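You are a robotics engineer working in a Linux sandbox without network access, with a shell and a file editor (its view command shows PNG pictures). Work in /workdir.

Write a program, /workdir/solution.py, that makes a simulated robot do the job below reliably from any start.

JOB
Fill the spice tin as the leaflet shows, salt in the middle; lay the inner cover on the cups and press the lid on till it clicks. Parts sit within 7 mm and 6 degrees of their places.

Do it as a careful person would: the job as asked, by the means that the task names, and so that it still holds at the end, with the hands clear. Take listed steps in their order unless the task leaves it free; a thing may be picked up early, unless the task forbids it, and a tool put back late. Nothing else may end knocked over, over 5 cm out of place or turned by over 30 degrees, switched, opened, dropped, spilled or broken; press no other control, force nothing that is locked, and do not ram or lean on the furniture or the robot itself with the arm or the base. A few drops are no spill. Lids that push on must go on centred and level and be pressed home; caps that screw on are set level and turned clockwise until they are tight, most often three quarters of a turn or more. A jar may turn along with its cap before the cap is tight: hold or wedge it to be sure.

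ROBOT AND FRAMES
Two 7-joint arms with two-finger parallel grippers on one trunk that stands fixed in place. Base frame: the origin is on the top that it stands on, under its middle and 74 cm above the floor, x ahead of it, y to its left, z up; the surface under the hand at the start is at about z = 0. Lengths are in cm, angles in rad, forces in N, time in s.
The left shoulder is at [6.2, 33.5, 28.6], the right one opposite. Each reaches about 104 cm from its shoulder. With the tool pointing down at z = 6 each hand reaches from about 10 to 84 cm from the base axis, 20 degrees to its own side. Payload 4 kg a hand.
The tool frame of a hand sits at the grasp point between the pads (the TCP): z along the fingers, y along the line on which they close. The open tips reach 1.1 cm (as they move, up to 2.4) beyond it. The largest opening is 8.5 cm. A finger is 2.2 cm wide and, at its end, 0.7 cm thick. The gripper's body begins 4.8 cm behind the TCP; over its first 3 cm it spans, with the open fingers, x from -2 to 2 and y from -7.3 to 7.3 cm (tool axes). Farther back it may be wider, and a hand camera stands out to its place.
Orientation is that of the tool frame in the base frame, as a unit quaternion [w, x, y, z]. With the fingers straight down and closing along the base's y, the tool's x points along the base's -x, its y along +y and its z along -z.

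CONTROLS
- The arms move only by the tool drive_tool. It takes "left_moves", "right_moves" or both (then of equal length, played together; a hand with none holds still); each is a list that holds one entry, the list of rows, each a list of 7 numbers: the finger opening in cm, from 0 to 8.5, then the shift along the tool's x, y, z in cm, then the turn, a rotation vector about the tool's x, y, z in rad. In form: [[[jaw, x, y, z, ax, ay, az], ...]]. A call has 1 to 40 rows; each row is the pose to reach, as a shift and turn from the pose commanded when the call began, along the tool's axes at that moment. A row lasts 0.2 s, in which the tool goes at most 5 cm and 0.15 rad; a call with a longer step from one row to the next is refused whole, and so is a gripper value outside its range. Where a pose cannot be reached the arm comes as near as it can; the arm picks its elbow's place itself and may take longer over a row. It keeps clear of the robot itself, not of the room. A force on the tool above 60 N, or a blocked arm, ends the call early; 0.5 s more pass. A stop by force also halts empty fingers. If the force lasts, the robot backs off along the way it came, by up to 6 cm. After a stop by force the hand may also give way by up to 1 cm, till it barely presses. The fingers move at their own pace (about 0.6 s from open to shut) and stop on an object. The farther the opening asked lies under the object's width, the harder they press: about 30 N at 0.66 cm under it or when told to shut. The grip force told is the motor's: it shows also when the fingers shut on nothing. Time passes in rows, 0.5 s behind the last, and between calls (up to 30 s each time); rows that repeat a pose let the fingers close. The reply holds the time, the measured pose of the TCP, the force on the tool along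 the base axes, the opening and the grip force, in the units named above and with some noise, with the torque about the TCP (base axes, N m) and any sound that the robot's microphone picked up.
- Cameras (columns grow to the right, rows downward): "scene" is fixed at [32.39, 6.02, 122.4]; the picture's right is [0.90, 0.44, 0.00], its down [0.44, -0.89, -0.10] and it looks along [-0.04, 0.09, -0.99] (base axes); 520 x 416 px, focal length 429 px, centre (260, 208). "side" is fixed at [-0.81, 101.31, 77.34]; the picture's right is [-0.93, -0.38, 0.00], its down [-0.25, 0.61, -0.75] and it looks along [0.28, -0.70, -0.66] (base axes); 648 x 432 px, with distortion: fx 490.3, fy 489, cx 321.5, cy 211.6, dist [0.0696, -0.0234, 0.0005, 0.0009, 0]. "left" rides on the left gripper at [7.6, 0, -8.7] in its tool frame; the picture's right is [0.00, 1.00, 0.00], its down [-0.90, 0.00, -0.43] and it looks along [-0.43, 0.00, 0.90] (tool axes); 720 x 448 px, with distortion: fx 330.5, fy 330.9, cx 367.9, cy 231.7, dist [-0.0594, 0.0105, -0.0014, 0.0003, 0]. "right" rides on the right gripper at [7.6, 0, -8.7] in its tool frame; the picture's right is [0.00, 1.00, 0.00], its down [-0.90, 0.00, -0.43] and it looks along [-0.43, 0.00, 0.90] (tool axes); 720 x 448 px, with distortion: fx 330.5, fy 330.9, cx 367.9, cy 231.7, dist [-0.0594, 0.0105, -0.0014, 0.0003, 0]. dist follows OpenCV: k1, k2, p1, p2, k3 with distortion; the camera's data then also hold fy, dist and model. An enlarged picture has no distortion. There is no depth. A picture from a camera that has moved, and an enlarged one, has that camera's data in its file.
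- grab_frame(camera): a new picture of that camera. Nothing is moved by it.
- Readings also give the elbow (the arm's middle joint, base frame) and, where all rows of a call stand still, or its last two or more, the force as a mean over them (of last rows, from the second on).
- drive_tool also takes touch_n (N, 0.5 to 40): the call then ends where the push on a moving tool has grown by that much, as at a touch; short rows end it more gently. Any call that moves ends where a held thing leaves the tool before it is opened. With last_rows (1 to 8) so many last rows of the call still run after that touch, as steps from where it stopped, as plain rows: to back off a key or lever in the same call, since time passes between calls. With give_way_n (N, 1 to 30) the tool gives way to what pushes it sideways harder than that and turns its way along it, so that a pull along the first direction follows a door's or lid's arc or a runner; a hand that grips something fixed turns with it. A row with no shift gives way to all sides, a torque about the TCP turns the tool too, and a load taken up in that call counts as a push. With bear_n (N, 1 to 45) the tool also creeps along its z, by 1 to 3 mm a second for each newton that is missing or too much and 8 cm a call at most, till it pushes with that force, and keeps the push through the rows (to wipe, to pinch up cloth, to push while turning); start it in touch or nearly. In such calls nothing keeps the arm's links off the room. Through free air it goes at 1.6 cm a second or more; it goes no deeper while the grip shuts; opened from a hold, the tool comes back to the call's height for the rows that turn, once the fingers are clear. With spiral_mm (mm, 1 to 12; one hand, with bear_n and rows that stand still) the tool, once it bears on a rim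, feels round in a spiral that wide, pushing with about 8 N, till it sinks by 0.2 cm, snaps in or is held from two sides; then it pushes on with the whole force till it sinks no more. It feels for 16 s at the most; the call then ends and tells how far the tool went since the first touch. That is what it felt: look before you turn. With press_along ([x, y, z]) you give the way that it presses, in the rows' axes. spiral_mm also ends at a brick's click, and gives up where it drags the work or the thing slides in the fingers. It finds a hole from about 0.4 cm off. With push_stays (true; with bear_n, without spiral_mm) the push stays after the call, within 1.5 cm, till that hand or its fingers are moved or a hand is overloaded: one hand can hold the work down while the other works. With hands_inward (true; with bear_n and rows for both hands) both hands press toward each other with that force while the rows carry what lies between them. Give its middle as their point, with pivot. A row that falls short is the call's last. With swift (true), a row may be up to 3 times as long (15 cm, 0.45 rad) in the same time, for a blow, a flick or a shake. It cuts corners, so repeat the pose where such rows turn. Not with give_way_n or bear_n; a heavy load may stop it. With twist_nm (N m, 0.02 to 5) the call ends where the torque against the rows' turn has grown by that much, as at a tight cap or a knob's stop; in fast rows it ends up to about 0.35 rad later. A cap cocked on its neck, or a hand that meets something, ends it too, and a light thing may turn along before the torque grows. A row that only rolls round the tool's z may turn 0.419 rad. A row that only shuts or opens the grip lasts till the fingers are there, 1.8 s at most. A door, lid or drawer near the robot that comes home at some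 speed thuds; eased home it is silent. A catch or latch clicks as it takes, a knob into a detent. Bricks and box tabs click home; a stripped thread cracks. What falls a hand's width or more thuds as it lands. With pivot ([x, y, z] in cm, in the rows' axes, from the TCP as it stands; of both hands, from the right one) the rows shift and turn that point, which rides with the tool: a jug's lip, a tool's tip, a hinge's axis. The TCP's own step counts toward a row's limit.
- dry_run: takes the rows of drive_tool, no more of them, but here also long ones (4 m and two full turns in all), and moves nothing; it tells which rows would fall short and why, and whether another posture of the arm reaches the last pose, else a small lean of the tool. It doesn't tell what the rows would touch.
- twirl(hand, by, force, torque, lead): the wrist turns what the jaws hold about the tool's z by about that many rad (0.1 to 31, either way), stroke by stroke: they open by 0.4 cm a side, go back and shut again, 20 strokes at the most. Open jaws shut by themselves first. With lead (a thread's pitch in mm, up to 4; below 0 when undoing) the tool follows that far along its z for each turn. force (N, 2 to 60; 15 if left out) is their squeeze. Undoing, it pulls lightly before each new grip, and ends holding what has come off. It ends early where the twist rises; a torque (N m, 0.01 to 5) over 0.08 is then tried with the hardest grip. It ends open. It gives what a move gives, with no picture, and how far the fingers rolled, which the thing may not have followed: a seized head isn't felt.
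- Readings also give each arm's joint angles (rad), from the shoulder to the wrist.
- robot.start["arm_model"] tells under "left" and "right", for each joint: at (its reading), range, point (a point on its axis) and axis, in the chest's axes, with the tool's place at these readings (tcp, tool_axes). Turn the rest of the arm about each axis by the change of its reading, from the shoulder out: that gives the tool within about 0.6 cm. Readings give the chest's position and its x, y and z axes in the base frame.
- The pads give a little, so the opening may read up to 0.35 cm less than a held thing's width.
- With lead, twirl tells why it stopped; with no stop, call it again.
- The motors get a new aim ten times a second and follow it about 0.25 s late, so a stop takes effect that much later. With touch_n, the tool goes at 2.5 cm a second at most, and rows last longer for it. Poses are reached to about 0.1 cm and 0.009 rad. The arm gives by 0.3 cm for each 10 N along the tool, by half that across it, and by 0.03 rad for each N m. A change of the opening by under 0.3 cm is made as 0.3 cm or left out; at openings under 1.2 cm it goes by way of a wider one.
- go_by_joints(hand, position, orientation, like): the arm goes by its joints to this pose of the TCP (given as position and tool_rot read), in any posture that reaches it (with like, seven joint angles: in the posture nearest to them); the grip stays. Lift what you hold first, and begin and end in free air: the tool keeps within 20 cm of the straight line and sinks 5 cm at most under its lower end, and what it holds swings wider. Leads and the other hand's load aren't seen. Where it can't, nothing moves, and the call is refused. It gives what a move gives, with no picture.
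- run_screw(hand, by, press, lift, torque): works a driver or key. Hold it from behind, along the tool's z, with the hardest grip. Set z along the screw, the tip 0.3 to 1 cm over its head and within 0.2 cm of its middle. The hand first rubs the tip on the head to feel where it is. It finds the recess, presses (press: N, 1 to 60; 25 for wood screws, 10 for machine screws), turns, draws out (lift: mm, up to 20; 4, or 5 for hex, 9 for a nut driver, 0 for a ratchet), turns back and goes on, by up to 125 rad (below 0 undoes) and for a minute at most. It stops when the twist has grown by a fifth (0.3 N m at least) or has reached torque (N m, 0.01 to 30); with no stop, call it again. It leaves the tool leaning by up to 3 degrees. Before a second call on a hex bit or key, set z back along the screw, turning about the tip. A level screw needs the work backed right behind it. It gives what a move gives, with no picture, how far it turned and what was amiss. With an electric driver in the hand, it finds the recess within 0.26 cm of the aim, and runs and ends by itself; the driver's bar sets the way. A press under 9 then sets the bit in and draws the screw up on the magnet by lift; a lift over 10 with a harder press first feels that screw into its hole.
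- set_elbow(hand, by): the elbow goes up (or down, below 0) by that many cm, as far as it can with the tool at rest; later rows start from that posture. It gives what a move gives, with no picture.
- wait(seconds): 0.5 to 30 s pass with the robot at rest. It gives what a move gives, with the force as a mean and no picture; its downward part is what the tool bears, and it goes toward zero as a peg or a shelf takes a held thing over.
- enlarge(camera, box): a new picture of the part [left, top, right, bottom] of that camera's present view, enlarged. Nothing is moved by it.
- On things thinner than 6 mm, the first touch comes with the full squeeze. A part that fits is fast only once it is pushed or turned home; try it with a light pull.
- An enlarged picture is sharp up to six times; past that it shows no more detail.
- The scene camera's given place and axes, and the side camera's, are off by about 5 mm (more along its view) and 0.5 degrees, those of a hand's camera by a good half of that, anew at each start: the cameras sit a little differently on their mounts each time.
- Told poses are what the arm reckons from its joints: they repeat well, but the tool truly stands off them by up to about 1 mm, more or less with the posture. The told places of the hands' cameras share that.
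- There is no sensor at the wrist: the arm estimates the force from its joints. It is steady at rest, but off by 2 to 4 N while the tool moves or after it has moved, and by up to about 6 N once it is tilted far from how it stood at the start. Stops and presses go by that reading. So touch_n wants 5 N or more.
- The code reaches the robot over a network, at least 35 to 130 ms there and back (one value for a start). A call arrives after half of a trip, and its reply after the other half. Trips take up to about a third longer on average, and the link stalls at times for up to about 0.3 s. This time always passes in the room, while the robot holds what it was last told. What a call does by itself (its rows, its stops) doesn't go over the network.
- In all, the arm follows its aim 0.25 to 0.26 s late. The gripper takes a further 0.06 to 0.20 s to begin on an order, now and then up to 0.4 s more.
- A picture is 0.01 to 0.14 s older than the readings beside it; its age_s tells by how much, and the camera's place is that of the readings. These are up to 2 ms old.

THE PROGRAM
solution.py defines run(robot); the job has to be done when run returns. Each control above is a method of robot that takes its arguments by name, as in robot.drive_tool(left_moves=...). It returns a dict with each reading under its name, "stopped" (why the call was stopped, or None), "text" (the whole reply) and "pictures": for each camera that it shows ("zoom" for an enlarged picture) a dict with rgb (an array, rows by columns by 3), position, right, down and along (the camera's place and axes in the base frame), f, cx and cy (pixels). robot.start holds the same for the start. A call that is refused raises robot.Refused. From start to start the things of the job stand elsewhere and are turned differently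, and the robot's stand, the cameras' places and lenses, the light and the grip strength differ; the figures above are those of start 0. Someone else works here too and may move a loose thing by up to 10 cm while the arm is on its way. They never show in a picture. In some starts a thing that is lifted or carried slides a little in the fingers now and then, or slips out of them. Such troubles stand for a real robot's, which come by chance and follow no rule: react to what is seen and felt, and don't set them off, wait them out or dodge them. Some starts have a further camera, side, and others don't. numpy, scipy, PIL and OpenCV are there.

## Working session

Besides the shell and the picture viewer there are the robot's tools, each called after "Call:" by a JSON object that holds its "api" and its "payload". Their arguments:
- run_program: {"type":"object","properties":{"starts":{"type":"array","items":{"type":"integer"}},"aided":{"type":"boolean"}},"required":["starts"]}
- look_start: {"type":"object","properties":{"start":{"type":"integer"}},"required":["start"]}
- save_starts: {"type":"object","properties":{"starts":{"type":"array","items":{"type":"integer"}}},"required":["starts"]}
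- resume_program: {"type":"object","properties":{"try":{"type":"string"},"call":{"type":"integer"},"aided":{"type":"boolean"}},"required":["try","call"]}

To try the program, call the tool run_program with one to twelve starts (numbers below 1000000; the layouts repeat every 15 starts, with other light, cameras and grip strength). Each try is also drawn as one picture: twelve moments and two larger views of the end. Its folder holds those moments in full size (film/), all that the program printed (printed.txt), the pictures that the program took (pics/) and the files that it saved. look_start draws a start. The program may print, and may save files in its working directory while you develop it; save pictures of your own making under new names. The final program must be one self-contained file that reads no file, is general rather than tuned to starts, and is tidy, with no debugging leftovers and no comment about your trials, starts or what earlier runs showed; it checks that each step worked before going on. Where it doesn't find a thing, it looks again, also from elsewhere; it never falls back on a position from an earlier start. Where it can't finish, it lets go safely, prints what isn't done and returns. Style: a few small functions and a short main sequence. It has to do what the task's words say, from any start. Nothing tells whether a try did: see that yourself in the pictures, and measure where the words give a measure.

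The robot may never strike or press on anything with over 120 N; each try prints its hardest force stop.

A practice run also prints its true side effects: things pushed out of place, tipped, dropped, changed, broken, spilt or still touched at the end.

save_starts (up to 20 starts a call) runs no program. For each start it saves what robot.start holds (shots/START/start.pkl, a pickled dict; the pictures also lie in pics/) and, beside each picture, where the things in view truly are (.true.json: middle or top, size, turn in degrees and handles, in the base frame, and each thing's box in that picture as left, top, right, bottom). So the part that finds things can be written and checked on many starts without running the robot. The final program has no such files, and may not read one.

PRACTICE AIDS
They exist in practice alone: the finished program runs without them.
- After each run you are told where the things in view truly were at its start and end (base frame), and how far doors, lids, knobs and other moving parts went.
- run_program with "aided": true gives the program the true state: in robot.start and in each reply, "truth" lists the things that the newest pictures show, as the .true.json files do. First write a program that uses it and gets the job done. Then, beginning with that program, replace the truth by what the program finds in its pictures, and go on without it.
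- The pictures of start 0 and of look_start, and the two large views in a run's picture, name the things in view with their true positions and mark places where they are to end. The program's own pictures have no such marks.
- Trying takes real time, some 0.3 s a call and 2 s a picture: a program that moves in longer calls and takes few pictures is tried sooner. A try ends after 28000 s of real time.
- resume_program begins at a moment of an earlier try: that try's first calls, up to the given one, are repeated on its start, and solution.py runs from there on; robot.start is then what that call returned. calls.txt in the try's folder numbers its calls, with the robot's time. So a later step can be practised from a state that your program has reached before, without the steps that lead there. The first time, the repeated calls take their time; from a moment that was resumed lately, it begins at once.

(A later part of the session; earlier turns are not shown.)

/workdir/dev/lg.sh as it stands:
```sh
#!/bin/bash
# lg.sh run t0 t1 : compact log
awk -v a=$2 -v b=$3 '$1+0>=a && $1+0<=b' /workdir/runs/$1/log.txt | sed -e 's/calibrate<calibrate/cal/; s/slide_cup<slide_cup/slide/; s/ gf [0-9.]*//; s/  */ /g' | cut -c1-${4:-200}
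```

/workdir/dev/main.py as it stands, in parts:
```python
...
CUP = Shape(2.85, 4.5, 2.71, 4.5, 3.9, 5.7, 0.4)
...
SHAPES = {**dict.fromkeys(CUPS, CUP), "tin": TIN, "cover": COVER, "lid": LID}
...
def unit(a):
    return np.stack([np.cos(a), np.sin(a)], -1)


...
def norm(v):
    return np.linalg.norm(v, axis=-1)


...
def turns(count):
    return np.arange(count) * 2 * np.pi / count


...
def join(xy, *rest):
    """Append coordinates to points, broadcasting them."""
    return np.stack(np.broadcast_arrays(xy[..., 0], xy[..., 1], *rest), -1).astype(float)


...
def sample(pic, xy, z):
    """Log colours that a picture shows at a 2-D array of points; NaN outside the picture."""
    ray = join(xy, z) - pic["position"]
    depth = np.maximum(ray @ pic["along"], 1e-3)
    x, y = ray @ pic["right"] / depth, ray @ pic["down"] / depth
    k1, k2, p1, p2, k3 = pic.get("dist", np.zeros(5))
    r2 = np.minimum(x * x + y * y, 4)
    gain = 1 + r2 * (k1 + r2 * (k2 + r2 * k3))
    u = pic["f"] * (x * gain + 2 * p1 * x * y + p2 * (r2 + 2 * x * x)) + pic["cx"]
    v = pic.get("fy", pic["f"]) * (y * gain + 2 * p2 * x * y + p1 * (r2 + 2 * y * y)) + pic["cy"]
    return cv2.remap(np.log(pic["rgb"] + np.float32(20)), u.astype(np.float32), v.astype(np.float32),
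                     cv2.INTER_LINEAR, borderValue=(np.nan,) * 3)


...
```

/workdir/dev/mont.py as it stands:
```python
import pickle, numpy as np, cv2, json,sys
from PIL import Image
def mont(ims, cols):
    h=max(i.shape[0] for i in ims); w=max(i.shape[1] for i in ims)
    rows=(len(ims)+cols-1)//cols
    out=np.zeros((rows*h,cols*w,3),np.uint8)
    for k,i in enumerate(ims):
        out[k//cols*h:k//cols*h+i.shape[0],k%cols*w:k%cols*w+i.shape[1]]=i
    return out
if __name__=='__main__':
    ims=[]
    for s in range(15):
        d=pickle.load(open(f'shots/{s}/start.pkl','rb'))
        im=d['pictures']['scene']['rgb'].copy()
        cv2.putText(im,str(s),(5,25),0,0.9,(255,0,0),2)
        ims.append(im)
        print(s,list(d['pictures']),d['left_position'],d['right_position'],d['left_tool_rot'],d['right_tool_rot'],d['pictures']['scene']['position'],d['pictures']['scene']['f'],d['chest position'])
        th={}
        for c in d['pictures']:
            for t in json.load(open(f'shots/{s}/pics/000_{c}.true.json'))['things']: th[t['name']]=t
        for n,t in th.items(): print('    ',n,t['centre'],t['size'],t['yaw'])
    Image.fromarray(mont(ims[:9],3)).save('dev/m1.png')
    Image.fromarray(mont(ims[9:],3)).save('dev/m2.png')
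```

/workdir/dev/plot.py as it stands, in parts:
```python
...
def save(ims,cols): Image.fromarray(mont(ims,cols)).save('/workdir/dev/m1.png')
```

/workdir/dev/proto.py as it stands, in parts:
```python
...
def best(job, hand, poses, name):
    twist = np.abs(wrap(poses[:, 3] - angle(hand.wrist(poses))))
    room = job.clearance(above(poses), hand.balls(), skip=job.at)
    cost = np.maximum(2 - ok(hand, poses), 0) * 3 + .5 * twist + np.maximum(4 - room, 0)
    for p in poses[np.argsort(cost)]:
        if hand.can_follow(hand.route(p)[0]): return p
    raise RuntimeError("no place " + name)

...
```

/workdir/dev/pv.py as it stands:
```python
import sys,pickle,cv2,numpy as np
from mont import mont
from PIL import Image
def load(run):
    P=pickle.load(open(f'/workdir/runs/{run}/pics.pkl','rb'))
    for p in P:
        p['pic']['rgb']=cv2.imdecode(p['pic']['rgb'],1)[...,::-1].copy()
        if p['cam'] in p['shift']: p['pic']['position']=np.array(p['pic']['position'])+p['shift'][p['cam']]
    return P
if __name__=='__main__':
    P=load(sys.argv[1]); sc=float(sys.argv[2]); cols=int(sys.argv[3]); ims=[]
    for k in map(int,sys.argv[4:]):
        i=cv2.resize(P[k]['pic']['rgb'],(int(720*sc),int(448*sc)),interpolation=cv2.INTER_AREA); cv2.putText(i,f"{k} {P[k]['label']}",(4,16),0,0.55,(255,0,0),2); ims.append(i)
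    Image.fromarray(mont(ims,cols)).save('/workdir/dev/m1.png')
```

Call:
{"api": "run_program", "payload": {"starts": [30,31,32,33,34,36,37,38,39,40,42,43], "aided": true}}

```text
start 30: the program ran to its end; ended at 472 s after 284 calls; force stops 0; side effects: none; picture: runs/023_start30/film.png
truly, at the start (base frame, cm): spice tin middle [27.7, 20.7, 3.7], turned -94.0 degrees; salt cup middle [18.2, 43.4, 2.3], turned -93.0 degrees; turmeric cup middle [22.4, 4.3, 2.3], turned -98.0 degrees; chilli cup middle [32.8, 36.4, 2.3], turned -85.0 degrees; coriander cup middle [36.1, 3.3, 2.3], turned -89.0 degrees; mustard seed cup middle [41.1, 41.5, 2.3], turned -110.0 degrees; fennel cup middle [23.8, 35.3, 2.3], turned -83.0 degrees; cumin cup middle [17.5, -4.3, 2.3], turned -95.0 degrees; inner cover middle [33.6, 62.0, 1.0], turned -77.0 degrees; window lid middle [34.3, -23.3, 1.9], turned -109.0 degrees; leaflet middle [60.8, 31.1, 13.3], turned -93.0 degrees
truly, at the end (base frame, cm): spice tin middle [27.8, 20.7, 3.7], turned -94.0 degrees; salt cup middle [27.9, 20.6, 2.7], turned -155.0 degrees; turmeric cup middle [30.7, 15.5, 2.7], turned -84.0 degrees; chilli cup middle [33.8, 20.6, 2.7], turned -115.0 degrees; coriander cup middle [30.8, 25.8, 2.7], turned 17.0 degrees; mustard seed cup middle [25.1, 25.9, 2.7], turned -78.0 degrees; fennel cup middle [21.9, 21.1, 2.7], turned 169.0 degrees; cumin cup middle [24.7, 15.7, 2.7], turned -93.0 degrees; inner cover middle [27.9, 20.7, 5.9], turned -152.0 degrees; window lid middle [28.1, 18.9, 9.0], turned -50.0 degrees; leaflet middle [60.8, 31.1, 13.3], turned -93.0 degrees
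CASE lid call 272 right [28.1, 18.9, 9.0] tilt 7 from tin 1.6

events: ['DROP lid at 1', '452s the lid is not in the fingers'] dry 0 elbow 0

start 31: the program ran to its end; ended at 1158 s after 605 calls; force stops 0; side effects: none; picture: runs/023_start31/film.png
truly, at the start (base frame, cm): spice tin middle [31.0, 19.9, 3.7], turned -88.0 degrees; salt cup middle [14.2, 41.8, 2.3], turned -112.0 degrees; turmeric cup middle [14.4, 17.3, 2.3], turned -120.0 degrees; chilli cup middle [30.4, 35.2, 2.3], turned -101.0 degrees; coriander cup middle [25.8, 4.4, 2.3], turned -103.0 degrees; mustard seed cup middle [33.9, 44.9, 2.3], turned -110.0 degrees; fennel cup middle [16.9, 27.1, 2.3], turned -92.0 degrees; cumin cup middle [13.5, 1.5, 2.3], turned -81.0 degrees; inner cover middle [34.6, 61.5, 1.0], turned -83.0 degrees; window lid middle [20.1, -18.1, 1.9], turned -88.0 degrees; leaflet middle [56.5, 13.4, 13.3], turned -101.0 degrees
truly, at the end (base frame, cm): spice tin middle [31.0, 19.9, 3.7], turned -88.0 degrees; salt cup middle [14.2, 41.8, 2.3], turned -112.0 degrees; turmeric cup middle [14.4, 17.3, 2.3], turned -120.0 degrees; chilli cup middle [30.4, 35.2, 2.3], turned -101.0 degrees; coriander cup middle [28.4, 11.4, 9.7], turned -108.0 degrees; mustard seed cup middle [33.9, 44.9, 2.3], turned -110.0 degrees; fennel cup middle [16.9, 27.1, 2.3], turned -92.0 degrees; cumin cup middle [13.5, 1.5, 2.3], turned -81.0 degrees; inner cover middle [34.6, 61.5, 1.0], turned -83.0 degrees; window lid middle [20.1, -18.1, 1.9], turned -88.0 degrees
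Not in place: coriander, chilli, turmeric, cumin, fennel, mustard, salt, cover, lid (the coriander does not stay in its place).
events: ['92s the coriander is not in the fingers', '121s the coriander is not in the fingers', '285s the coriander does not stay in its place', '455s the coriander does not stay in its place', '631s the coriander does not stay in its place', '806s the coriander does not stay in its place', '977s the coriander does not stay in its place', '1153s the coriander does not stay in its place'] dry 0 elbow 0

start 32: the program ran to its end; ended at 230 s after 134 calls; force stops 0; side effects: none; picture: runs/023_start32/film.png
truly, at the start (base frame, cm): spice tin middle [30.9, 19.6, 3.7], turned -97.0 degrees; salt cup middle [14.9, 45.2, 2.3], turned -92.0 degrees; turmeric cup middle [12.8, 11.3, 2.3], turned -114.0 degrees; chilli cup middle [34.4, 35.1, 2.3], turned -100.0 degrees; coriander cup middle [38.5, 3.2, 2.3], turned -101.0 degrees; mustard seed cup middle [39.2, 46.2, 2.3], turned -106.0 degrees; fennel cup middle [25.1, 36.0, 2.3], turned -70.0 degrees; cumin cup middle [16.5, -0.7, 2.3], turned -99.0 degrees; inner cover middle [20.8, 60.0, 1.0], turned -98.0 degrees; window lid middle [40.5, -19.8, 1.9], turned -98.0 degrees; leaflet middle [57.4, 31.7, 13.3], turned -97.0 degrees
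truly, at the end (base frame, cm): spice tin middle [31.1, 19.7, 3.7], turned -97.0 degrees; salt cup middle [14.9, 45.2, 2.3], turned -92.0 degrees; turmeric cup middle [20.2, 9.7, 2.9], turned -50.0 degrees; chilli cup middle [37.1, 19.7, 2.7], turned -94.0 degrees; coriander cup middle [34.2, 24.8, 2.7], turned 13.0 degrees; mustard seed cup middle [39.2, 46.2, 2.3], turned -106.0 degrees; fennel cup middle [25.1, 36.0, 2.3], turned -70.0 degrees; cumin cup middle [16.5, -0.7, 2.3], turned -99.0 degrees; inner cover middle [20.8, 60.0, 1.0], turned -98.0 degrees; window lid middle [40.5, -19.8, 1.9], turned -98.0 degrees; leaflet middle [57.4, 31.7, 13.3], turned -97.0 degrees
CASE turmeric call 122 right [20.2, 9.7, 2.9] tilt 90 from tin 14.8

events: ['109s the coriander is not in the fingers', 'reseat coriander 2.41', '152s the chilli has moved', 'DROP turmeric at 8', '210s the turmeric is not in the fingers'] dry 0 elbow 0

start 33: the program ran to its end; ended at 155 s after 89 calls; force stops 0; side effects: none; picture: runs/023_start33/film.png
truly, at the start (base frame, cm): spice tin middle [31.1, 19.9, 3.7], turned -83.0 degrees; salt cup middle [19.6, 42.9, 2.3], turned -85.0 degrees; turmeric cup middle [22.4, 4.2, 2.3], turned -75.0 degrees; chilli cup middle [33.6, 35.4, 2.3], turned -87.0 degrees; coriander cup middle [35.2, 4.5, 2.3], turned -97.0 degrees; mustard seed cup middle [29.0, 44.1, 2.3], turned -106.0 degrees; fennel cup middle [11.7, 23.6, 2.3], turned -92.0 degrees; cumin cup middle [13.1, 7.0, 2.3], turned -99.0 degrees; inner cover middle [28.2, 59.1, 1.0], turned -98.0 degrees; window lid middle [32.2, -19.4, 1.9], turned -96.0 degrees; leaflet middle [57.4, 29.5, 13.3], turned -81.0 degrees
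truly, at the end (base frame, cm): spice tin middle [31.1, 19.9, 3.7], turned -83.0 degrees; salt cup middle [19.6, 42.9, 2.3], turned -85.0 degrees; turmeric cup middle [22.4, 4.2, 2.3], turned -75.0 degrees; chilli cup middle [33.5, 19.1, 3.8], turned -43.0 degrees; coriander cup middle [34.0, 25.3, 2.7], turned 6.0 degrees; mustard seed cup middle [29.0, 44.1, 2.3], turned -106.0 degrees; fennel cup middle [11.7, 23.6, 2.3], turned -92.0 degrees; cumin cup middle [13.1, 7.0, 2.3], turned -99.0 degrees; inner cover middle [28.2, 59.1, 1.0], turned -98.0 degrees; window lid middle [32.2, -19.4, 1.9], turned -96.0 degrees; leaflet middle [57.4, 29.5, 13.3], turned -81.0 degrees
CASE chilli call 77 left [33.5, 19.1, 3.8] tilt 44 from tin 2.4

events: ['106s the chilli is not in the fingers', 'DROP chilli at 6', '136s the chilli is not in the fingers'] dry 0 elbow 0

start 34: the program ran to its end; ended at 419 s after 260 calls; force stops 0; side effects: none; picture: runs/023_start34/film.png
truly, at the start (base frame, cm): spice tin middle [31.3, 19.4, 3.7], turned -89.0 degrees; salt cup middle [13.5, 44.2, 2.3], turned -61.0 degrees; turmeric cup middle [14.3, 7.3, 2.3], turned -110.0 degrees; chilli cup middle [34.4, 34.1, 2.3], turned -99.0 degrees; coriander cup middle [33.7, 3.1, 2.3], turned -87.0 degrees; mustard seed cup middle [34.7, 44.3, 2.3], turned -104.0 degrees; fennel cup middle [25.7, 39.5, 2.3], turned -89.0 degrees; cumin cup middle [21.1, -2.8, 2.3], turned -61.0 degrees; inner cover middle [22.6, 59.9, 1.0], turned -79.0 degrees; window lid middle [37.6, -13.5, 1.9], turned -91.0 degrees; leaflet middle [55.3, 24.1, 13.3], turned -82.0 degrees
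truly, at the end (base frame, cm): spice tin middle [31.5, 19.5, 3.7], turned -89.0 degrees; salt cup middle [31.7, 19.4, 2.7], turned -154.0 degrees; turmeric cup middle [34.4, 14.2, 2.7], turned -66.0 degrees; chilli cup middle [37.5, 19.4, 2.7], turned -24.0 degrees; coriander cup middle [34.5, 24.6, 2.7], turned 19.0 degrees; mustard seed cup middle [28.5, 24.7, 2.7], turned -177.0 degrees; fennel cup middle [25.6, 19.5, 2.7], turned -103.0 degrees; cumin cup middle [28.5, 14.3, 2.7], turned -63.0 degrees; inner cover middle [31.2, 20.2, 7.8], turned -168.0 degrees; window lid middle [37.6, -13.5, 1.9], turned -91.0 degrees; leaflet middle [55.3, 24.1, 13.3], turned -82.0 degrees
CASE cover call 248 left [31.2, 20.2, 7.8] tilt 14 from tin 0.6

events: ['259s the mustard has moved', 'DROP cover at 1', '399s the cover is not in the fingers'] dry 0 elbow 1

start 36: the program ran to its end; ended at 553 s after 329 calls; force stops 0; side effects: none; picture: runs/023_start36/film.png
truly, at the start (base frame, cm): spice tin middle [29.8, 19.1, 3.7], turned -92.0 degrees; salt cup middle [16.5, 44.6, 2.3], turned -85.0 degrees; turmeric cup middle [11.7, 12.7, 2.3], turned -86.0 degrees; chilli cup middle [34.9, 36.0, 2.3], turned -96.0 degrees; coriander cup middle [20.7, 3.9, 2.3], turned -98.0 degrees; mustard seed cup middle [29.0, 44.5, 2.3], turned -86.0 degrees; fennel cup middle [21.6, 35.7, 2.3], turned -57.0 degrees; cumin cup middle [11.0, 0.8, 2.3], turned -66.0 degrees; inner cover middle [38.4, 60.9, 1.0], turned -120.0 degrees; window lid middle [26.0, -21.1, 1.9], turned -63.0 degrees; leaflet middle [62.3, 14.1, 13.3], turned -91.0 degrees
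truly, at the end (base frame, cm): spice tin middle [29.9, 19.0, 3.7], turned -92.0 degrees; salt cup middle [30.1, 18.9, 2.7], turned -158.0 degrees; turmeric cup middle [32.9, 13.8, 2.7], turned -54.0 degrees; chilli cup middle [35.9, 19.0, 2.7], turned -65.0 degrees; coriander cup middle [32.9, 24.2, 2.7], turned 3.0 degrees; mustard seed cup middle [27.0, 24.1, 2.7], turned -131.0 degrees; fennel cup middle [23.9, 19.1, 2.7], turned -163.0 degrees; cumin cup middle [27.0, 13.8, 2.7], turned -173.0 degrees; inner cover middle [30.0, 19.0, 5.9], turned 135.0 degrees; window lid middle [28.5, 5.4, 6.0], turned -36.0 degrees; leaflet middle [62.3, 14.1, 13.3], turned -91.0 degrees
CASE lid call 317 right [28.5, 5.4, 6.0] tilt 27 from tin 13.6

events: ['DROP cover at 15', '452s the cover is not in the fingers', '494s the left hand finds no way', 'DROP lid at 9', '532s the lid is not in the fingers'] dry 0 elbow 0

start 37: the program ran to its end; ended at 471 s after 292 calls; force stops 0; side effects: none; picture: runs/023_start37/film.png
truly, at the start (base frame, cm): spice tin middle [33.4, 20.0, 3.7], turned -92.0 degrees; salt cup middle [14.8, 44.2, 2.3], turned -69.0 degrees; turmeric cup middle [17.6, 10.9, 2.3], turned -114.0 degrees; chilli cup middle [35.7, 34.4, 2.3], turned -84.0 degrees; coriander cup middle [33.2, 3.3, 2.3], turned -83.0 degrees; mustard seed cup middle [23.9, 44.0, 2.3], turned -106.0 degrees; fennel cup middle [17.3, 23.0, 2.3], turned -73.0 degrees; cumin cup middle [16.2, 0.9, 2.3], turned -84.0 degrees; inner cover middle [38.0, 60.5, 1.0], turned -101.0 degrees; window lid middle [34.2, -22.4, 1.9], turned -123.0 degrees; leaflet middle [60.9, 21.7, 13.3], turned -95.0 degrees
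truly, at the end (base frame, cm): spice tin middle [33.5, 20.0, 3.7], turned -92.0 degrees; salt cup middle [33.8, 19.9, 2.7], turned -149.0 degrees; turmeric cup middle [36.5, 14.8, 2.7], turned -146.0 degrees; chilli cup middle [39.5, 20.1, 2.7], turned -144.0 degrees; coriander cup middle [36.4, 25.1, 2.7], turned 38.0 degrees; mustard seed cup middle [30.6, 25.2, 2.7], turned 165.0 degrees; fennel cup middle [27.7, 20.0, 2.7], turned -47.0 degrees; cumin cup middle [30.5, 14.8, 2.7], turned -131.0 degrees; inner cover middle [34.3, 27.2, 8.4], turned -162.0 degrees; window lid middle [34.2, -22.4, 1.9], turned -123.0 degrees; leaflet middle [60.9, 21.7, 13.3], turned -95.0 degrees
CASE cover call 280 left [34.3, 27.2, 8.4] tilt 0 from tin 7.3

events: ['147s the turmeric has slid in the fingers', '152s the turmeric is not in the fingers', '247s the fennel is not in the fingers', '364s the salt is not in the fingers', 'DROP cover at 6', '450s the cover is not in the fingers'] dry 0 elbow 0

start 38: the program ran to its end; ended at 244 s after 149 calls; force stops 0; side effects: none; picture: runs/023_start38/film.png
truly, at the start (base frame, cm): spice tin middle [31.2, 19.4, 3.7], turned -91.0 degrees; salt cup middle [21.8, 46.0, 2.3], turned -54.0 degrees; turmeric cup middle [12.3, 15.5, 2.3], turned -102.0 degrees; chilli cup middle [38.7, 39.0, 2.3], turned -86.0 degrees; coriander cup middle [32.6, 3.7, 2.3], turned -87.0 degrees; mustard seed cup middle [34.0, 46.8, 2.3], turned -95.0 degrees; fennel cup middle [18.6, 34.0, 2.3], turned -87.0 degrees; cumin cup middle [17.1, -2.3, 2.3], turned -127.0 degrees; inner cover middle [41.0, 60.8, 1.0], turned -85.0 degrees; window lid middle [41.7, -15.8, 1.9], turned -86.0 degrees; leaflet middle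 [54.1, 22.9, 13.3], turned -92.0 degrees
truly, at the end (base frame, cm): spice tin middle [31.2, 19.4, 3.7], turned -91.0 degrees; salt cup middle [21.8, 46.0, 2.3], turned -54.0 degrees; turmeric cup middle [34.1, 14.1, 2.7], turned 18.0 degrees; chilli cup middle [37.2, 19.4, 2.7], turned -57.0 degrees; coriander cup middle [34.2, 24.6, 2.7], turned 32.0 degrees; mustard seed cup middle [34.0, 46.8, 2.3], turned -95.0 degrees; fennel cup middle [18.6, 34.0, 2.3], turned -87.0 degrees; cumin cup middle [26.2, 17.8, 3.2], turned 170.0 degrees; inner cover middle [41.0, 60.8, 1.0], turned -85.0 degrees; window lid middle [41.7, -15.8, 1.9], turned -86.0 degrees; leaflet middle [54.1, 22.9, 13.3], turned -92.0 degrees
CASE cumin call 137 left [26.2, 17.8, 3.2] tilt 90 from tin 5.3

events: ['DROP turmeric at 11', '146s the turmeric is not in the fingers', '193s the cumin has moved', 'DROP cumin at 6', '224s the cumin is not in the fingers'] dry 0 elbow 0

start 39: the program ran to its end; ended at 157 s after 87 calls; force stops 0; side effects: none; picture: runs/023_start39/film.png
truly, at the start (base frame, cm): spice tin middle [31.6, 19.6, 3.7], turned -92.0 degrees; salt cup middle [13.6, 44.0, 2.3], turned -95.0 degrees; turmeric cup middle [13.2, 13.5, 2.3], turned -119.0 degrees; chilli cup middle [31.9, 34.7, 2.3], turned -115.0 degrees; coriander cup middle [34.3, 4.2, 2.3], turned -76.0 degrees; mustard seed cup middle [37.0, 45.3, 2.3], turned -65.0 degrees; fennel cup middle [15.6, 24.0, 2.3], turned -109.0 degrees; cumin cup middle [18.5, -4.0, 2.3], turned -87.0 degrees; inner cover middle [20.7, 60.4, 1.0], turned -89.0 degrees; window lid middle [29.7, -21.7, 1.9], turned -93.0 degrees; leaflet middle [57.6, 30.8, 13.3], turned -78.0 degrees
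truly, at the end (base frame, cm): spice tin middle [31.8, 19.8, 3.7], turned -92.0 degrees; salt cup middle [13.6, 44.0, 2.3], turned -95.0 degrees; turmeric cup middle [13.2, 13.5, 2.3], turned -119.0 degrees; chilli cup middle [29.4, 15.1, 3.3], turned 17.0 degrees; coriander cup middle [34.8, 25.0, 2.7], turned 59.0 degrees; mustard seed cup middle [37.0, 45.3, 2.3], turned -65.0 degrees; fennel cup middle [15.6, 24.0, 2.3], turned -109.0 degrees; cumin cup middle [18.5, -4.0, 2.3], turned -87.0 degrees; inner cover middle [20.7, 60.4, 1.0], turned -89.0 degrees; window lid middle [29.7, -21.7, 1.9], turned -93.0 degrees; leaflet middle [57.6, 30.8, 13.3], turned -78.0 degrees
CASE chilli call 75 left [29.4, 15.1, 3.3] tilt 90 from tin 5.3

events: ['DROP chilli at 6', '138s the chilli is not in the fingers'] dry 0 elbow 0

start 40: the program ran to its end; ended at 1433 s after 807 calls; force stops 0; side effects: none; picture: runs/023_start40/film.png
truly, at the start (base frame, cm): spice tin middle [33.2, 20.9, 3.7], turned -87.0 degrees; salt cup middle [21.0, 43.5, 2.3], turned -77.0 degrees; turmeric cup middle [17.0, 14.0, 2.3], turned -60.0 degrees; chilli cup middle [40.1, 35.4, 2.3], turned -94.0 degrees; coriander cup middle [31.3, 4.8, 2.3], turned -64.0 degrees; mustard seed cup middle [31.3, 38.7, 2.3], turned -97.0 degrees; fennel cup middle [15.1, 25.3, 2.3], turned -101.0 degrees; cumin cup middle [14.0, 2.1, 2.3], turned -64.0 degrees; inner cover middle [21.0, 58.2, 1.0], turned -97.0 degrees; window lid middle [34.5, -21.6, 1.9], turned -82.0 degrees; leaflet middle [59.1, 13.1, 13.3], turned -91.0 degrees
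truly, at the end (base frame, cm): spice tin middle [33.2, 20.9, 3.7], turned -87.0 degrees; salt cup middle [21.0, 43.5, 2.3], turned -77.0 degrees; turmeric cup middle [36.2, 15.6, 2.7], turned -2.0 degrees; chilli cup middle [39.2, 20.8, 2.7], turned -108.0 degrees; coriander cup middle [36.7, 25.8, 2.7], turned 57.0 degrees; mustard seed cup middle [30.5, 25.8, 2.7], turned -140.0 degrees; fennel cup middle [27.2, 20.5, 2.7], turned -56.0 degrees; cumin cup middle [30.2, 15.7, 2.7], turned -108.0 degrees; inner cover middle [21.0, 58.2, 1.0], turned -97.0 degrees; window lid middle [34.5, -21.6, 1.9], turned -82.0 degrees
Not in place: mustard, salt, cover, lid (the mustard does not stay in its place).
events: ['DROP fennel at 11', '296s the fennel is not in the fingers', 'DROP mustard at 8', '366s the mustard is not in the fingers', '515s the mustard does not stay in its place', '670s the mustard does not stay in its place', '822s the mustard does not stay in its place', '971s the mustard does not stay in its place', '1126s the mustard does not stay in its place', '1278s the mustard does not stay in its place', '1427s the mustard does not stay in its place'] dry 0 elbow 0

start 42: the program ran to its end; ended at 207 s after 124 calls; force stops 0; side effects: none; picture: runs/023_start42/film.png
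truly, at the start (base frame, cm): spice tin middle [32.1, 20.9, 3.7], turned -88.0 degrees; salt cup middle [23.3, 44.7, 2.3], turned -102.0 degrees; turmeric cup middle [15.1, 11.8, 2.3], turned -67.0 degrees; chilli cup middle [30.5, 34.9, 2.3], turned -91.0 degrees; coriander cup middle [32.4, 5.8, 2.3], turned -105.0 degrees; mustard seed cup middle [37.2, 43.3, 2.3], turned -65.0 degrees; fennel cup middle [12.0, 21.3, 2.3], turned -57.0 degrees; cumin cup middle [16.9, -6.0, 2.3], turned -67.0 degrees; inner cover middle [29.0, 61.3, 1.0], turned -83.0 degrees; window lid middle [31.2, -22.9, 1.9], turned -83.0 degrees; leaflet middle [57.1, 19.6, 13.3], turned -78.0 degrees
truly, at the end (base frame, cm): spice tin middle [32.3, 21.0, 3.7], turned -88.0 degrees; salt cup middle [23.3, 44.7, 2.3], turned -102.0 degrees; turmeric cup middle [29.1, 16.3, 3.8], turned -40.0 degrees; chilli cup middle [38.3, 21.0, 2.7], turned -170.0 degrees; coriander cup middle [35.3, 26.2, 2.7], turned 45.0 degrees; mustard seed cup middle [37.2, 43.3, 2.3], turned -65.0 degrees; fennel cup middle [12.0, 21.3, 2.3], turned -57.0 degrees; cumin cup middle [16.9, -6.0, 2.3], turned -67.0 degrees; inner cover middle [29.0, 61.3, 1.0], turned -83.0 degrees; window lid middle [31.2, -22.9, 1.9], turned -83.0 degrees; leaflet middle [57.1, 19.6, 13.3], turned -78.0 degrees
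CASE turmeric call 112 right [29.1, 16.3, 3.8] tilt 60 from tin 5.7

events: ['62s the coriander is not where it was', 'DROP turmeric at 8', '188s the turmeric is not in the fingers'] dry 0 elbow 0

start 43: the program ran to its end; ended at 451 s after 277 calls; force stops 0; side effects: none; picture: runs/023_start43/film.png
truly, at the start (base frame, cm): spice tin middle [28.6, 20.9, 3.7], turned -91.0 degrees; salt cup middle [21.1, 43.7, 2.3], turned -84.0 degrees; turmeric cup middle [14.0, 10.9, 2.3], turned -71.0 degrees; chilli cup middle [32.5, 35.2, 2.3], turned -89.0 degrees; coriander cup middle [31.8, 3.8, 2.3], turned -120.0 degrees; mustard seed cup middle [31.1, 44.0, 2.3], turned -68.0 degrees; fennel cup middle [23.4, 35.6, 2.3], turned -96.0 degrees; cumin cup middle [11.9, -0.1, 2.3], turned -103.0 degrees; inner cover middle [18.1, 60.1, 1.0], turned -88.0 degrees; window lid middle [40.4, -20.1, 1.9], turned -114.0 degrees; leaflet middle [58.7, 18.4, 13.3], turned -97.0 degrees
truly, at the end (base frame, cm): spice tin middle [28.7, 20.8, 3.7], turned -91.0 degrees; salt cup middle [28.9, 20.7, 2.7], turned -145.0 degrees; turmeric cup middle [31.8, 15.6, 2.7], turned -27.0 degrees; chilli cup middle [34.8, 20.8, 2.7], turned -135.0 degrees; coriander cup middle [31.5, 25.9, 2.7], turned -17.0 degrees; mustard seed cup middle [25.8, 26.0, 2.7], turned -117.0 degrees; fennel cup middle [22.7, 20.9, 2.7], turned -170.0 degrees; cumin cup middle [25.8, 15.6, 2.7], turned -60.0 degrees; inner cover middle [28.0, 27.3, 8.4], turned -156.0 degrees; window lid middle [40.4, -20.1, 1.9], turned -114.0 degrees; leaflet middle [58.7, 18.4, 13.3], turned -97.0 degrees
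CASE cover call 265 left [28.0, 27.3, 8.4] tilt 0 from tin 6.6

events: ['DROP cover at 8', '430s the cover is not in the fingers'] dry 0 elbow 0
```

```bash
cd /workdir; dev/lg.sh 023_start40 366 425 170 | sed 's/ q \[[^]]*\]//' | grep -v "FIT inspect \(cor\|chi\|tur\|cum\|fen\)" | head -30; cd dev; python3 - <<'E'
from pv import *
ims=[]
for r,ks in (('023_start30',[-1,-2]),('023_start31',[-1,-2]),('023_start33',[-1,-2]),('023_start34',[-1,-2]),('023_start36',[-1,-2]),('023_start37',[-1,-2]),('023_start38',[-1,-2]),('023_start39',[-1,-2]),('023_start42',[-1,-2]),('023_start40',[-1,-2])):
    P=[p for p in load(r) if p['cam']!='scene']
    for k in ks:
        i=cv2.resize(P[k]['pic']['rgb'],(396,246),interpolation=cv2.INTER_AREA); cv2.putText(i,r[4:],(4,16),0,0.55,(255,0,0),2); ims.append(i)
Image.fromarray(mont(ims,4)).save('m1.png')
E
```

```text
 366.4 #217 set_into_tin left [30.41 26.43 14.5 -1.01 0. ] w 4.72 F [-0.5 -1.2 -0.5] el 3 
 366.4 TROUBLE set_into_tin the mustard is not in the fingers
 369.2 #219 find left [30.42 26.34 20.08 -0.26 -0. ] w 8.52 F [-0.3 -1.2 -0.8] el 1 
 369.2 #220 pic 64 left find
 373.7 #222 park<find<find left [15.77 67.85 20.11 1.29 -0. ] w 8.52 F [-0.8 0. -0.8] el -3 
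 378.8 #224 find<find right [32.6 26.37 20.03 1.15 -0. ] w 8.48 F [ 2.2 0.5 -0.5] el 1 
 378.8 #225 pic 65 scene find<find
 378.8 #226 pic 66 right find<find
 386.1 #228 park<inspect right [ 34.17 -33.05 20.04 -0. 0. ] w 8.48 F [ 1.1 1.9 -0.4] el 1 
 390.7 #230 inspect left [33.43 20.92 17.04 -0.52 0. ] w 8.52 F [-0.4 0. -0.8] el 4 
 390.7 #231 pic 67 left inspect
 390.7 FIT inspect tin [33.25 20.89] dr -0.03 q 0.82 moved 0.07 err [ 0.05 -0.01]
 390.7 FIT inspect mustard [30.81 25.98] dr -0.27 q 0.32 moved 1.02 err [0.31 0.18]
 393.7 #233 find left [31.62 26.56 19.97 -0.26 -0. ] w 8.52 F [-1. -0.1 -1.3] el 1 
 393.7 #234 pic 68 left find
 398.1 #236 park<find<find left [15.79 67.75 20.12 1.29 -0. ] w 8.52 F [ 0.1 0.1 -0.8] el -3 
 403.1 #238 find<find right [32.39 26.32 20.12 1.15 -0. ] w 8.48 F [ 2.7 0.2 -1. ] el 0 
 403.1 #239 pic 69 scene find<find
 403.1 #240 pic 70 right find<find
 410.5 #242 park<inspect right [ 34.06 -33.04 20.05 0. -0.01] w 8.48 F [ 2.7 2.2 -0.9] el 1 
 415.7 #244 inspect left [33.41 20.94 17.09 -0.52 0. ] w 8.52 F [-0.3 0.5 -1.1] el 3 
 415.7 #245 pic 71 left inspect
 415.7 FIT inspect tin [33.28 20.9 ] dr -0.03 q 0.86 moved 0.05 err [ 0.08 -0. ]
 415.7 FIT inspect mustard [30.89 26.01] dr -0.31 q 0.33 moved 1.11 err [0.39 0.21]
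 418.6 #247 find left [31.73 26.65 20. -0.26 -0. ] w 8.52 F [ 0.2 -0.1 -0.9] el 1 
 418.6 #248 pic 72 left find
 423.2 #250 park<find<find left [15.71 67.69 20.16 1.3 -0. ] w 8.52 F [ 0.1 -0.8 -0.8] el -3 
```

View /workdir/dev/m1.png

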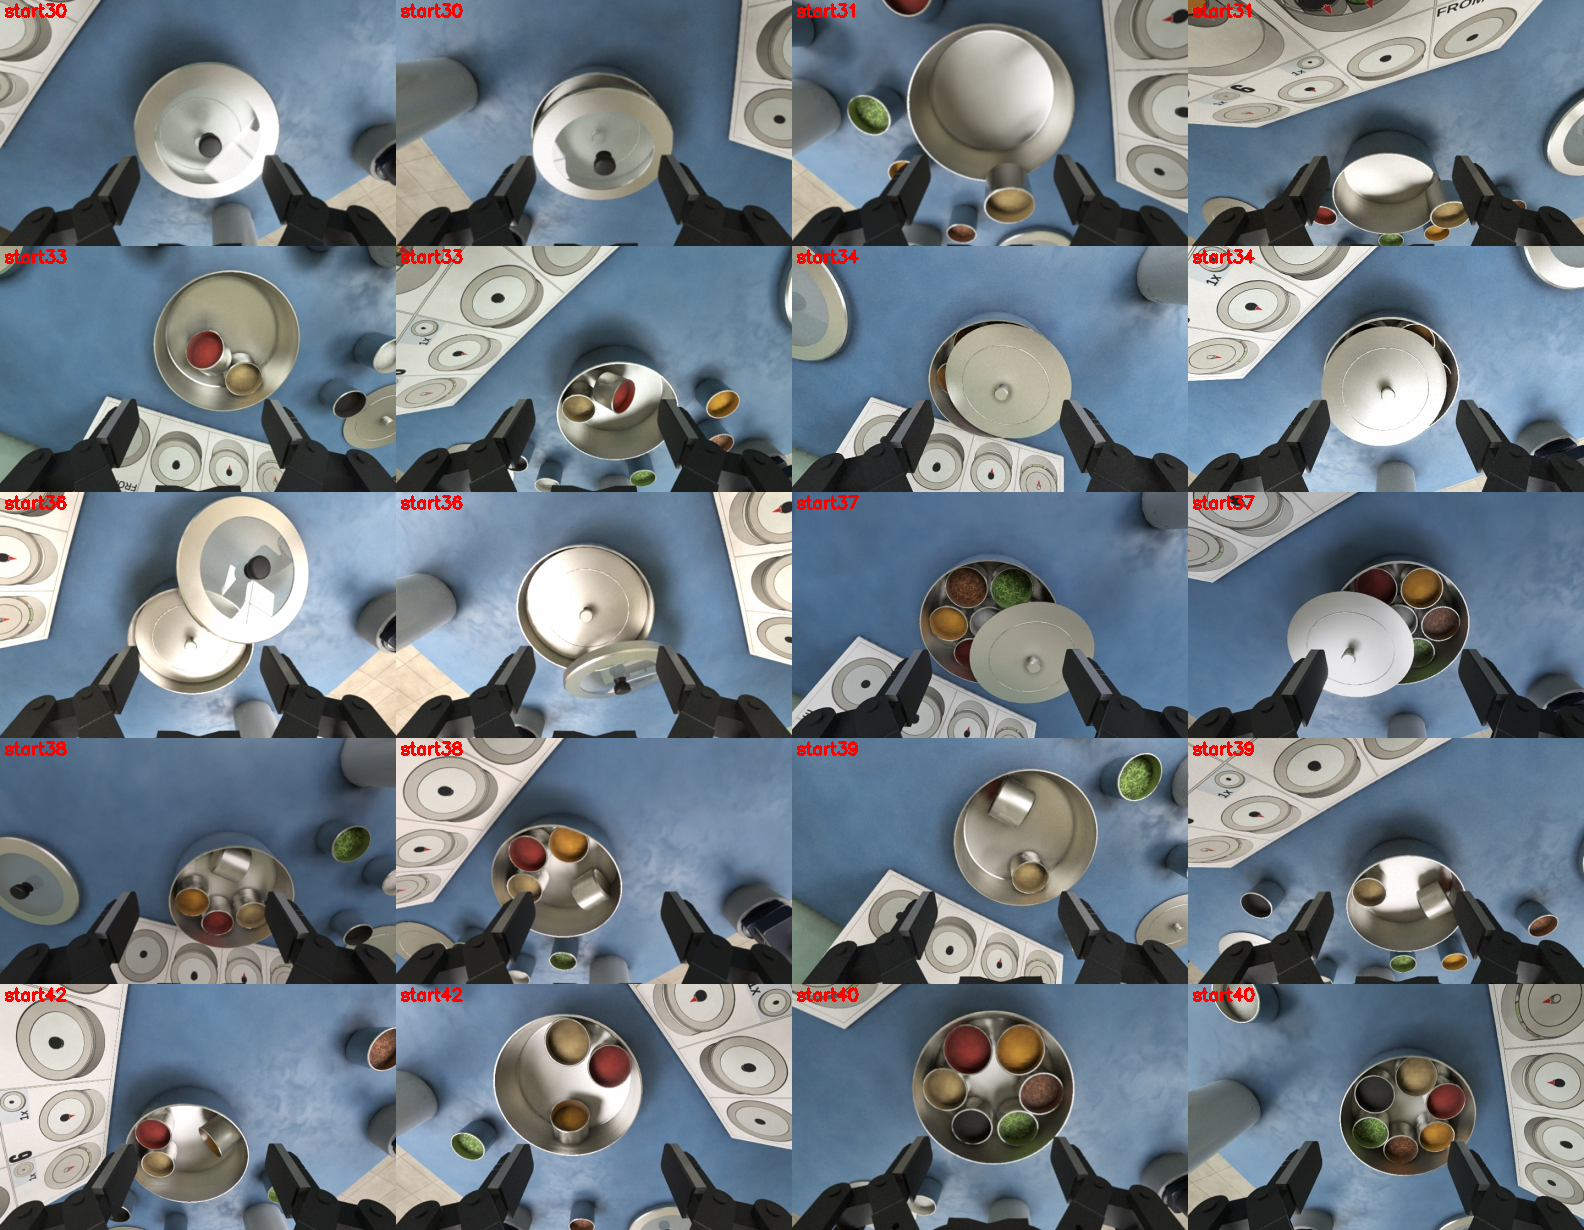

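```bash
cd /workdir/dev; cat > pose3d.py <<'E'
from main import *
def project(pic, points):
    ray = points - pic["position"]
    depth = np.maximum(ray @ pic["along"], 1e-3)
    x, y = ray @ pic["right"] / depth, ray @ pic["down"] / depth
    k1, k2, p1, p2, k3 = pic.get("dist", np.zeros(5))
    r2 = np.minimum(x * x + y * y, 4)
    gain = 1 + r2 * (k1 + r2 * (k2 + r2 * k3))
    u = pic["f"] * (x * gain + 2 * p1 * x * y + p2 * (r2 + 2 * x * x)) + pic["cx"]
    v = pic.get("fy", pic["f"]) * (y * gain + 2 * p2 * x * y + p1 * (r2 + 2 * y * y)) + pic["cy"]
    return u.astype(np.float32), v.astype(np.float32)
def normed(v): return v / norm(v)[..., None]
def axis_of(tilt):
    return join(tilt * np.sinc(norm(tilt) / np.pi)[..., None], np.cos(norm(tilt)))
def edge_field(pic, eps=0.02):
    down, right = np.gradient(cv2.GaussianBlur(np.log(pic["rgb"] + 20.0), (0, 0), 1), axis=(0, 1))
    slope = down - 1j * right
    field = (slope ** 2).sum(-1) / ((np.abs(slope) ** 2).sum(-1) + eps ** 2)
    return np.dstack([field.real, field.imag]).astype(np.float32)
def outline(shape, poses, eye, count):
    axis, view = axis_of(poses[:, 3:]), eye - poses[:, :3]
    side = normed(np.cross(axis, view))
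    frame = np.stack([side, np.cross(side, axis), axis * np.sign((axis * view).sum(1))[:, None]], 1)
    top, arc = shape.edge_z / 2, np.linspace(0, np.pi, count)
    near, far = join(shape.edge_radius * unit(turns(2 * count)), top), join(shape.radius * unit(arc), -top)
    lines = np.linspace(top, -top, 2 + int(count * top / shape.radius))[1:-1]
    path = np.vstack([near, join(np.array([shape.radius, 0]), lines), far, join(np.array([-shape.radius, 0]), -lines)])
    return poses[:, None, :3] + path @ frame
def support(pic, field, shape, poses, count):
    u, v = project(pic, outline(shape, poses, pic["position"], count))
    way = np.exp(2j * np.arctan2(np.gradient(v, axis=1), np.gradient(u, axis=1)))
    seen = cv2.remap(field, u, v, cv2.INTER_LINEAR)
    return (seen[..., 0] * way.real + seen[..., 1] * way.imag).mean(1)
def fit_pose(pics, shape, xy, possible, eps=0.02, N=30000, log=None):
    random, fields = np.random.default_rng(), [edge_field(pic, eps) for pic in pics]
    poses = np.r_[xy, 6, 0, 0] + random.uniform(-1, 1, (N * 4, 5)) * [12, 12, 6, 1.6, 1.6] * (1 if shape is CUP else [1, 1, 1, 0.5, 0.5])
    for blur in (0.6, 0.45, 0.3, 0.2, 0.14, 0.1, 0.07, 0.05):
        poses = poses[possible(poses)][:N]
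        score = np.mean([support(pic, cv2.GaussianBlur(field, (0, 0), blur * 13), shape, poses, 10 if blur > 0.15 else 18) for pic, field in zip(pics, fields)], 0)
        order = np.argsort(-score); best, top = poses[order[0]], score[order[0]]
        if log is not None: log.append((blur, best, top))
        keep = poses[order[:int(1500 * blur)]]
        poses = (keep + blur * np.linspace(0, 1.2, 25)[:, None, None] * random.normal(size=(25, len(keep), 5)) * [1, 1, 1, 1 / shape.radius, 1 / shape.radius]).reshape(-1, 5)
    return best, top
E
cat > t3d.py <<'E'
import sys,pickle,time,glob
from pose3d import *; from pv import load, mont, Image
np.set_printoptions(suppress=True,precision=2,linewidth=170)
cases=[]
for f in sorted(glob.glob('../runs/023*/case.pkl')):
    c=pickle.load(open(f,'rb')); P=[p for p in load(f.split('/')[2]) if p['cam']!='scene'][-4:]
    cases.append((f.split('/')[2],c,[p['pic'] for p in P[1:]],P[-1]['truth'][c['name']]))
ims=[]
for run,c,pics,t in cases:
    name=c['name']; shape=SHAPES[name]
    def possible(poses, ex=None):
        axis=axis_of(poses[:,3:]); low=poses[:,2]-shape.edge_z/2*np.abs(axis[:,2])-shape.radius*norm(axis[:,:2])
        ok=(low>-0.5)&(norm(poses[:,3:])<1.7)
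        for o,xy in c['at'].items():
            if o!=name and (SHAPES[o] is CUP)==(shape is CUP):
                z=SHAPES[o].edge_z-shape.edge_z/2+(SHAPES[o].seat_z if o!='tin' and norm(xy-c['at']['tin'])<8 else 0)
                ok&=norm(poses[:,:3]-np.r_[xy,z])>(4.5 if shape is CUP else 0.9)
        if ex is not None: ok&=norm(poses[:,:2]-ex)>6
        return ok
    for k in range(2):
        t0=time.time(); best,top=fit_pose(pics,shape,c['last'],possible); t0=time.time()-t0
        mid=best[:3]+axis_of(best[3:])*(shape.height-shape.edge_z)/2
        print(run,name,'err',mid-t['centre'],'tilt %.0f/%d'%(np.degrees(norm(best[3:])),t['tilt']),'score %.2f'%top,'%.1fs'%t0)
    print('      false %.2f'%fit_pose(pics,shape,c['last'],lambda p:possible(p,np.array(t['centre'][:2])))[1])
    im=pics[0]['rgb'].copy(); u,v=project(pics[0],outline(shape,best[None],pics[0]['position'],18))
    for x,y in zip(u[0],v[0]): cv2.circle(im,(int(x),int(y)),2,(255,0,255),-1)
    ims.append(cv2.resize(im,(396,246),interpolation=cv2.INTER_AREA))
Image.fromarray(mont(ims,4)).save('m1.png')
E
python3 t3d.py; nproc
```

```text
023_start30 lid err [ 0.2   0.02 -0.02] tilt 7/7 score 0.80 3.8s
023_start30 lid err [0.2  0.01 0.02] tilt 7/7 score 0.80 3.4s
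      false 0.29
023_start32 turmeric err [-0.03  0.1  -0.21] tilt 92/90 score 0.58 5.2s
023_start32 turmeric err [-0.01  0.1  -0.17] tilt 92/90 score 0.58 4.4s
      false 0.42
023_start33 chilli err [-0.03 -0.22 -0.05] tilt 44/44 score 0.72 4.9s
023_start33 chilli err [-0.03 -0.21 -0.07] tilt 44/44 score 0.72 4.7s
      false 0.48
023_start34 cover err [-0.04  0.03  0.02] tilt 15/14 score 0.86 3.5s
023_start34 cover err [-0.05  0.05 -0.03] tilt 15/14 score 0.87 3.3s
      false 0.37
023_start36 lid err [ 1.47 12.82 -1.44] tilt 7/27 score 0.62 3.2s
023_start36 lid err [ 1.33 12.93 -1.69] tilt 10/27 score 0.62 3.3s
      false 0.62
023_start37 cover err [ 0.02  0.01 -0.09] tilt 1/0 score 0.86 3.1s
023_start37 cover err [ 0.04 -0.   -0.07] tilt 1/0 score 0.86 3.2s
      false 0.49
023_start38 cumin err [ 0.09  0.2  -0.37] tilt 87/90 score 0.59 5.6s
023_start38 cumin err [ 0.07  0.19 -0.37] tilt 87/90 score 0.59 5.1s
      false 0.44
023_start39 chilli err [ 0.01  0.1  -0.09] tilt 85/90 score 0.58 4.9s
023_start39 chilli err [-0.06  0.18 -0.15] tilt 93/90 score 0.58 4.9s
      false 0.52
023_start42 turmeric err [-0.08  0.07 -0.02] tilt 60/60 score 0.66 6.1s
023_start42 turmeric err [-0.1   0.05  0.05] tilt 60/60 score 0.66 6.0s
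      false 0.42
023_start43 cover err [-0.   -0.   -0.11] tilt 1/0 score 0.87 4.3s
023_start43 cover err [-0.04 -0.05 -0.09] tilt 0/0 score 0.87 4.0s
      false 0.47
2
```

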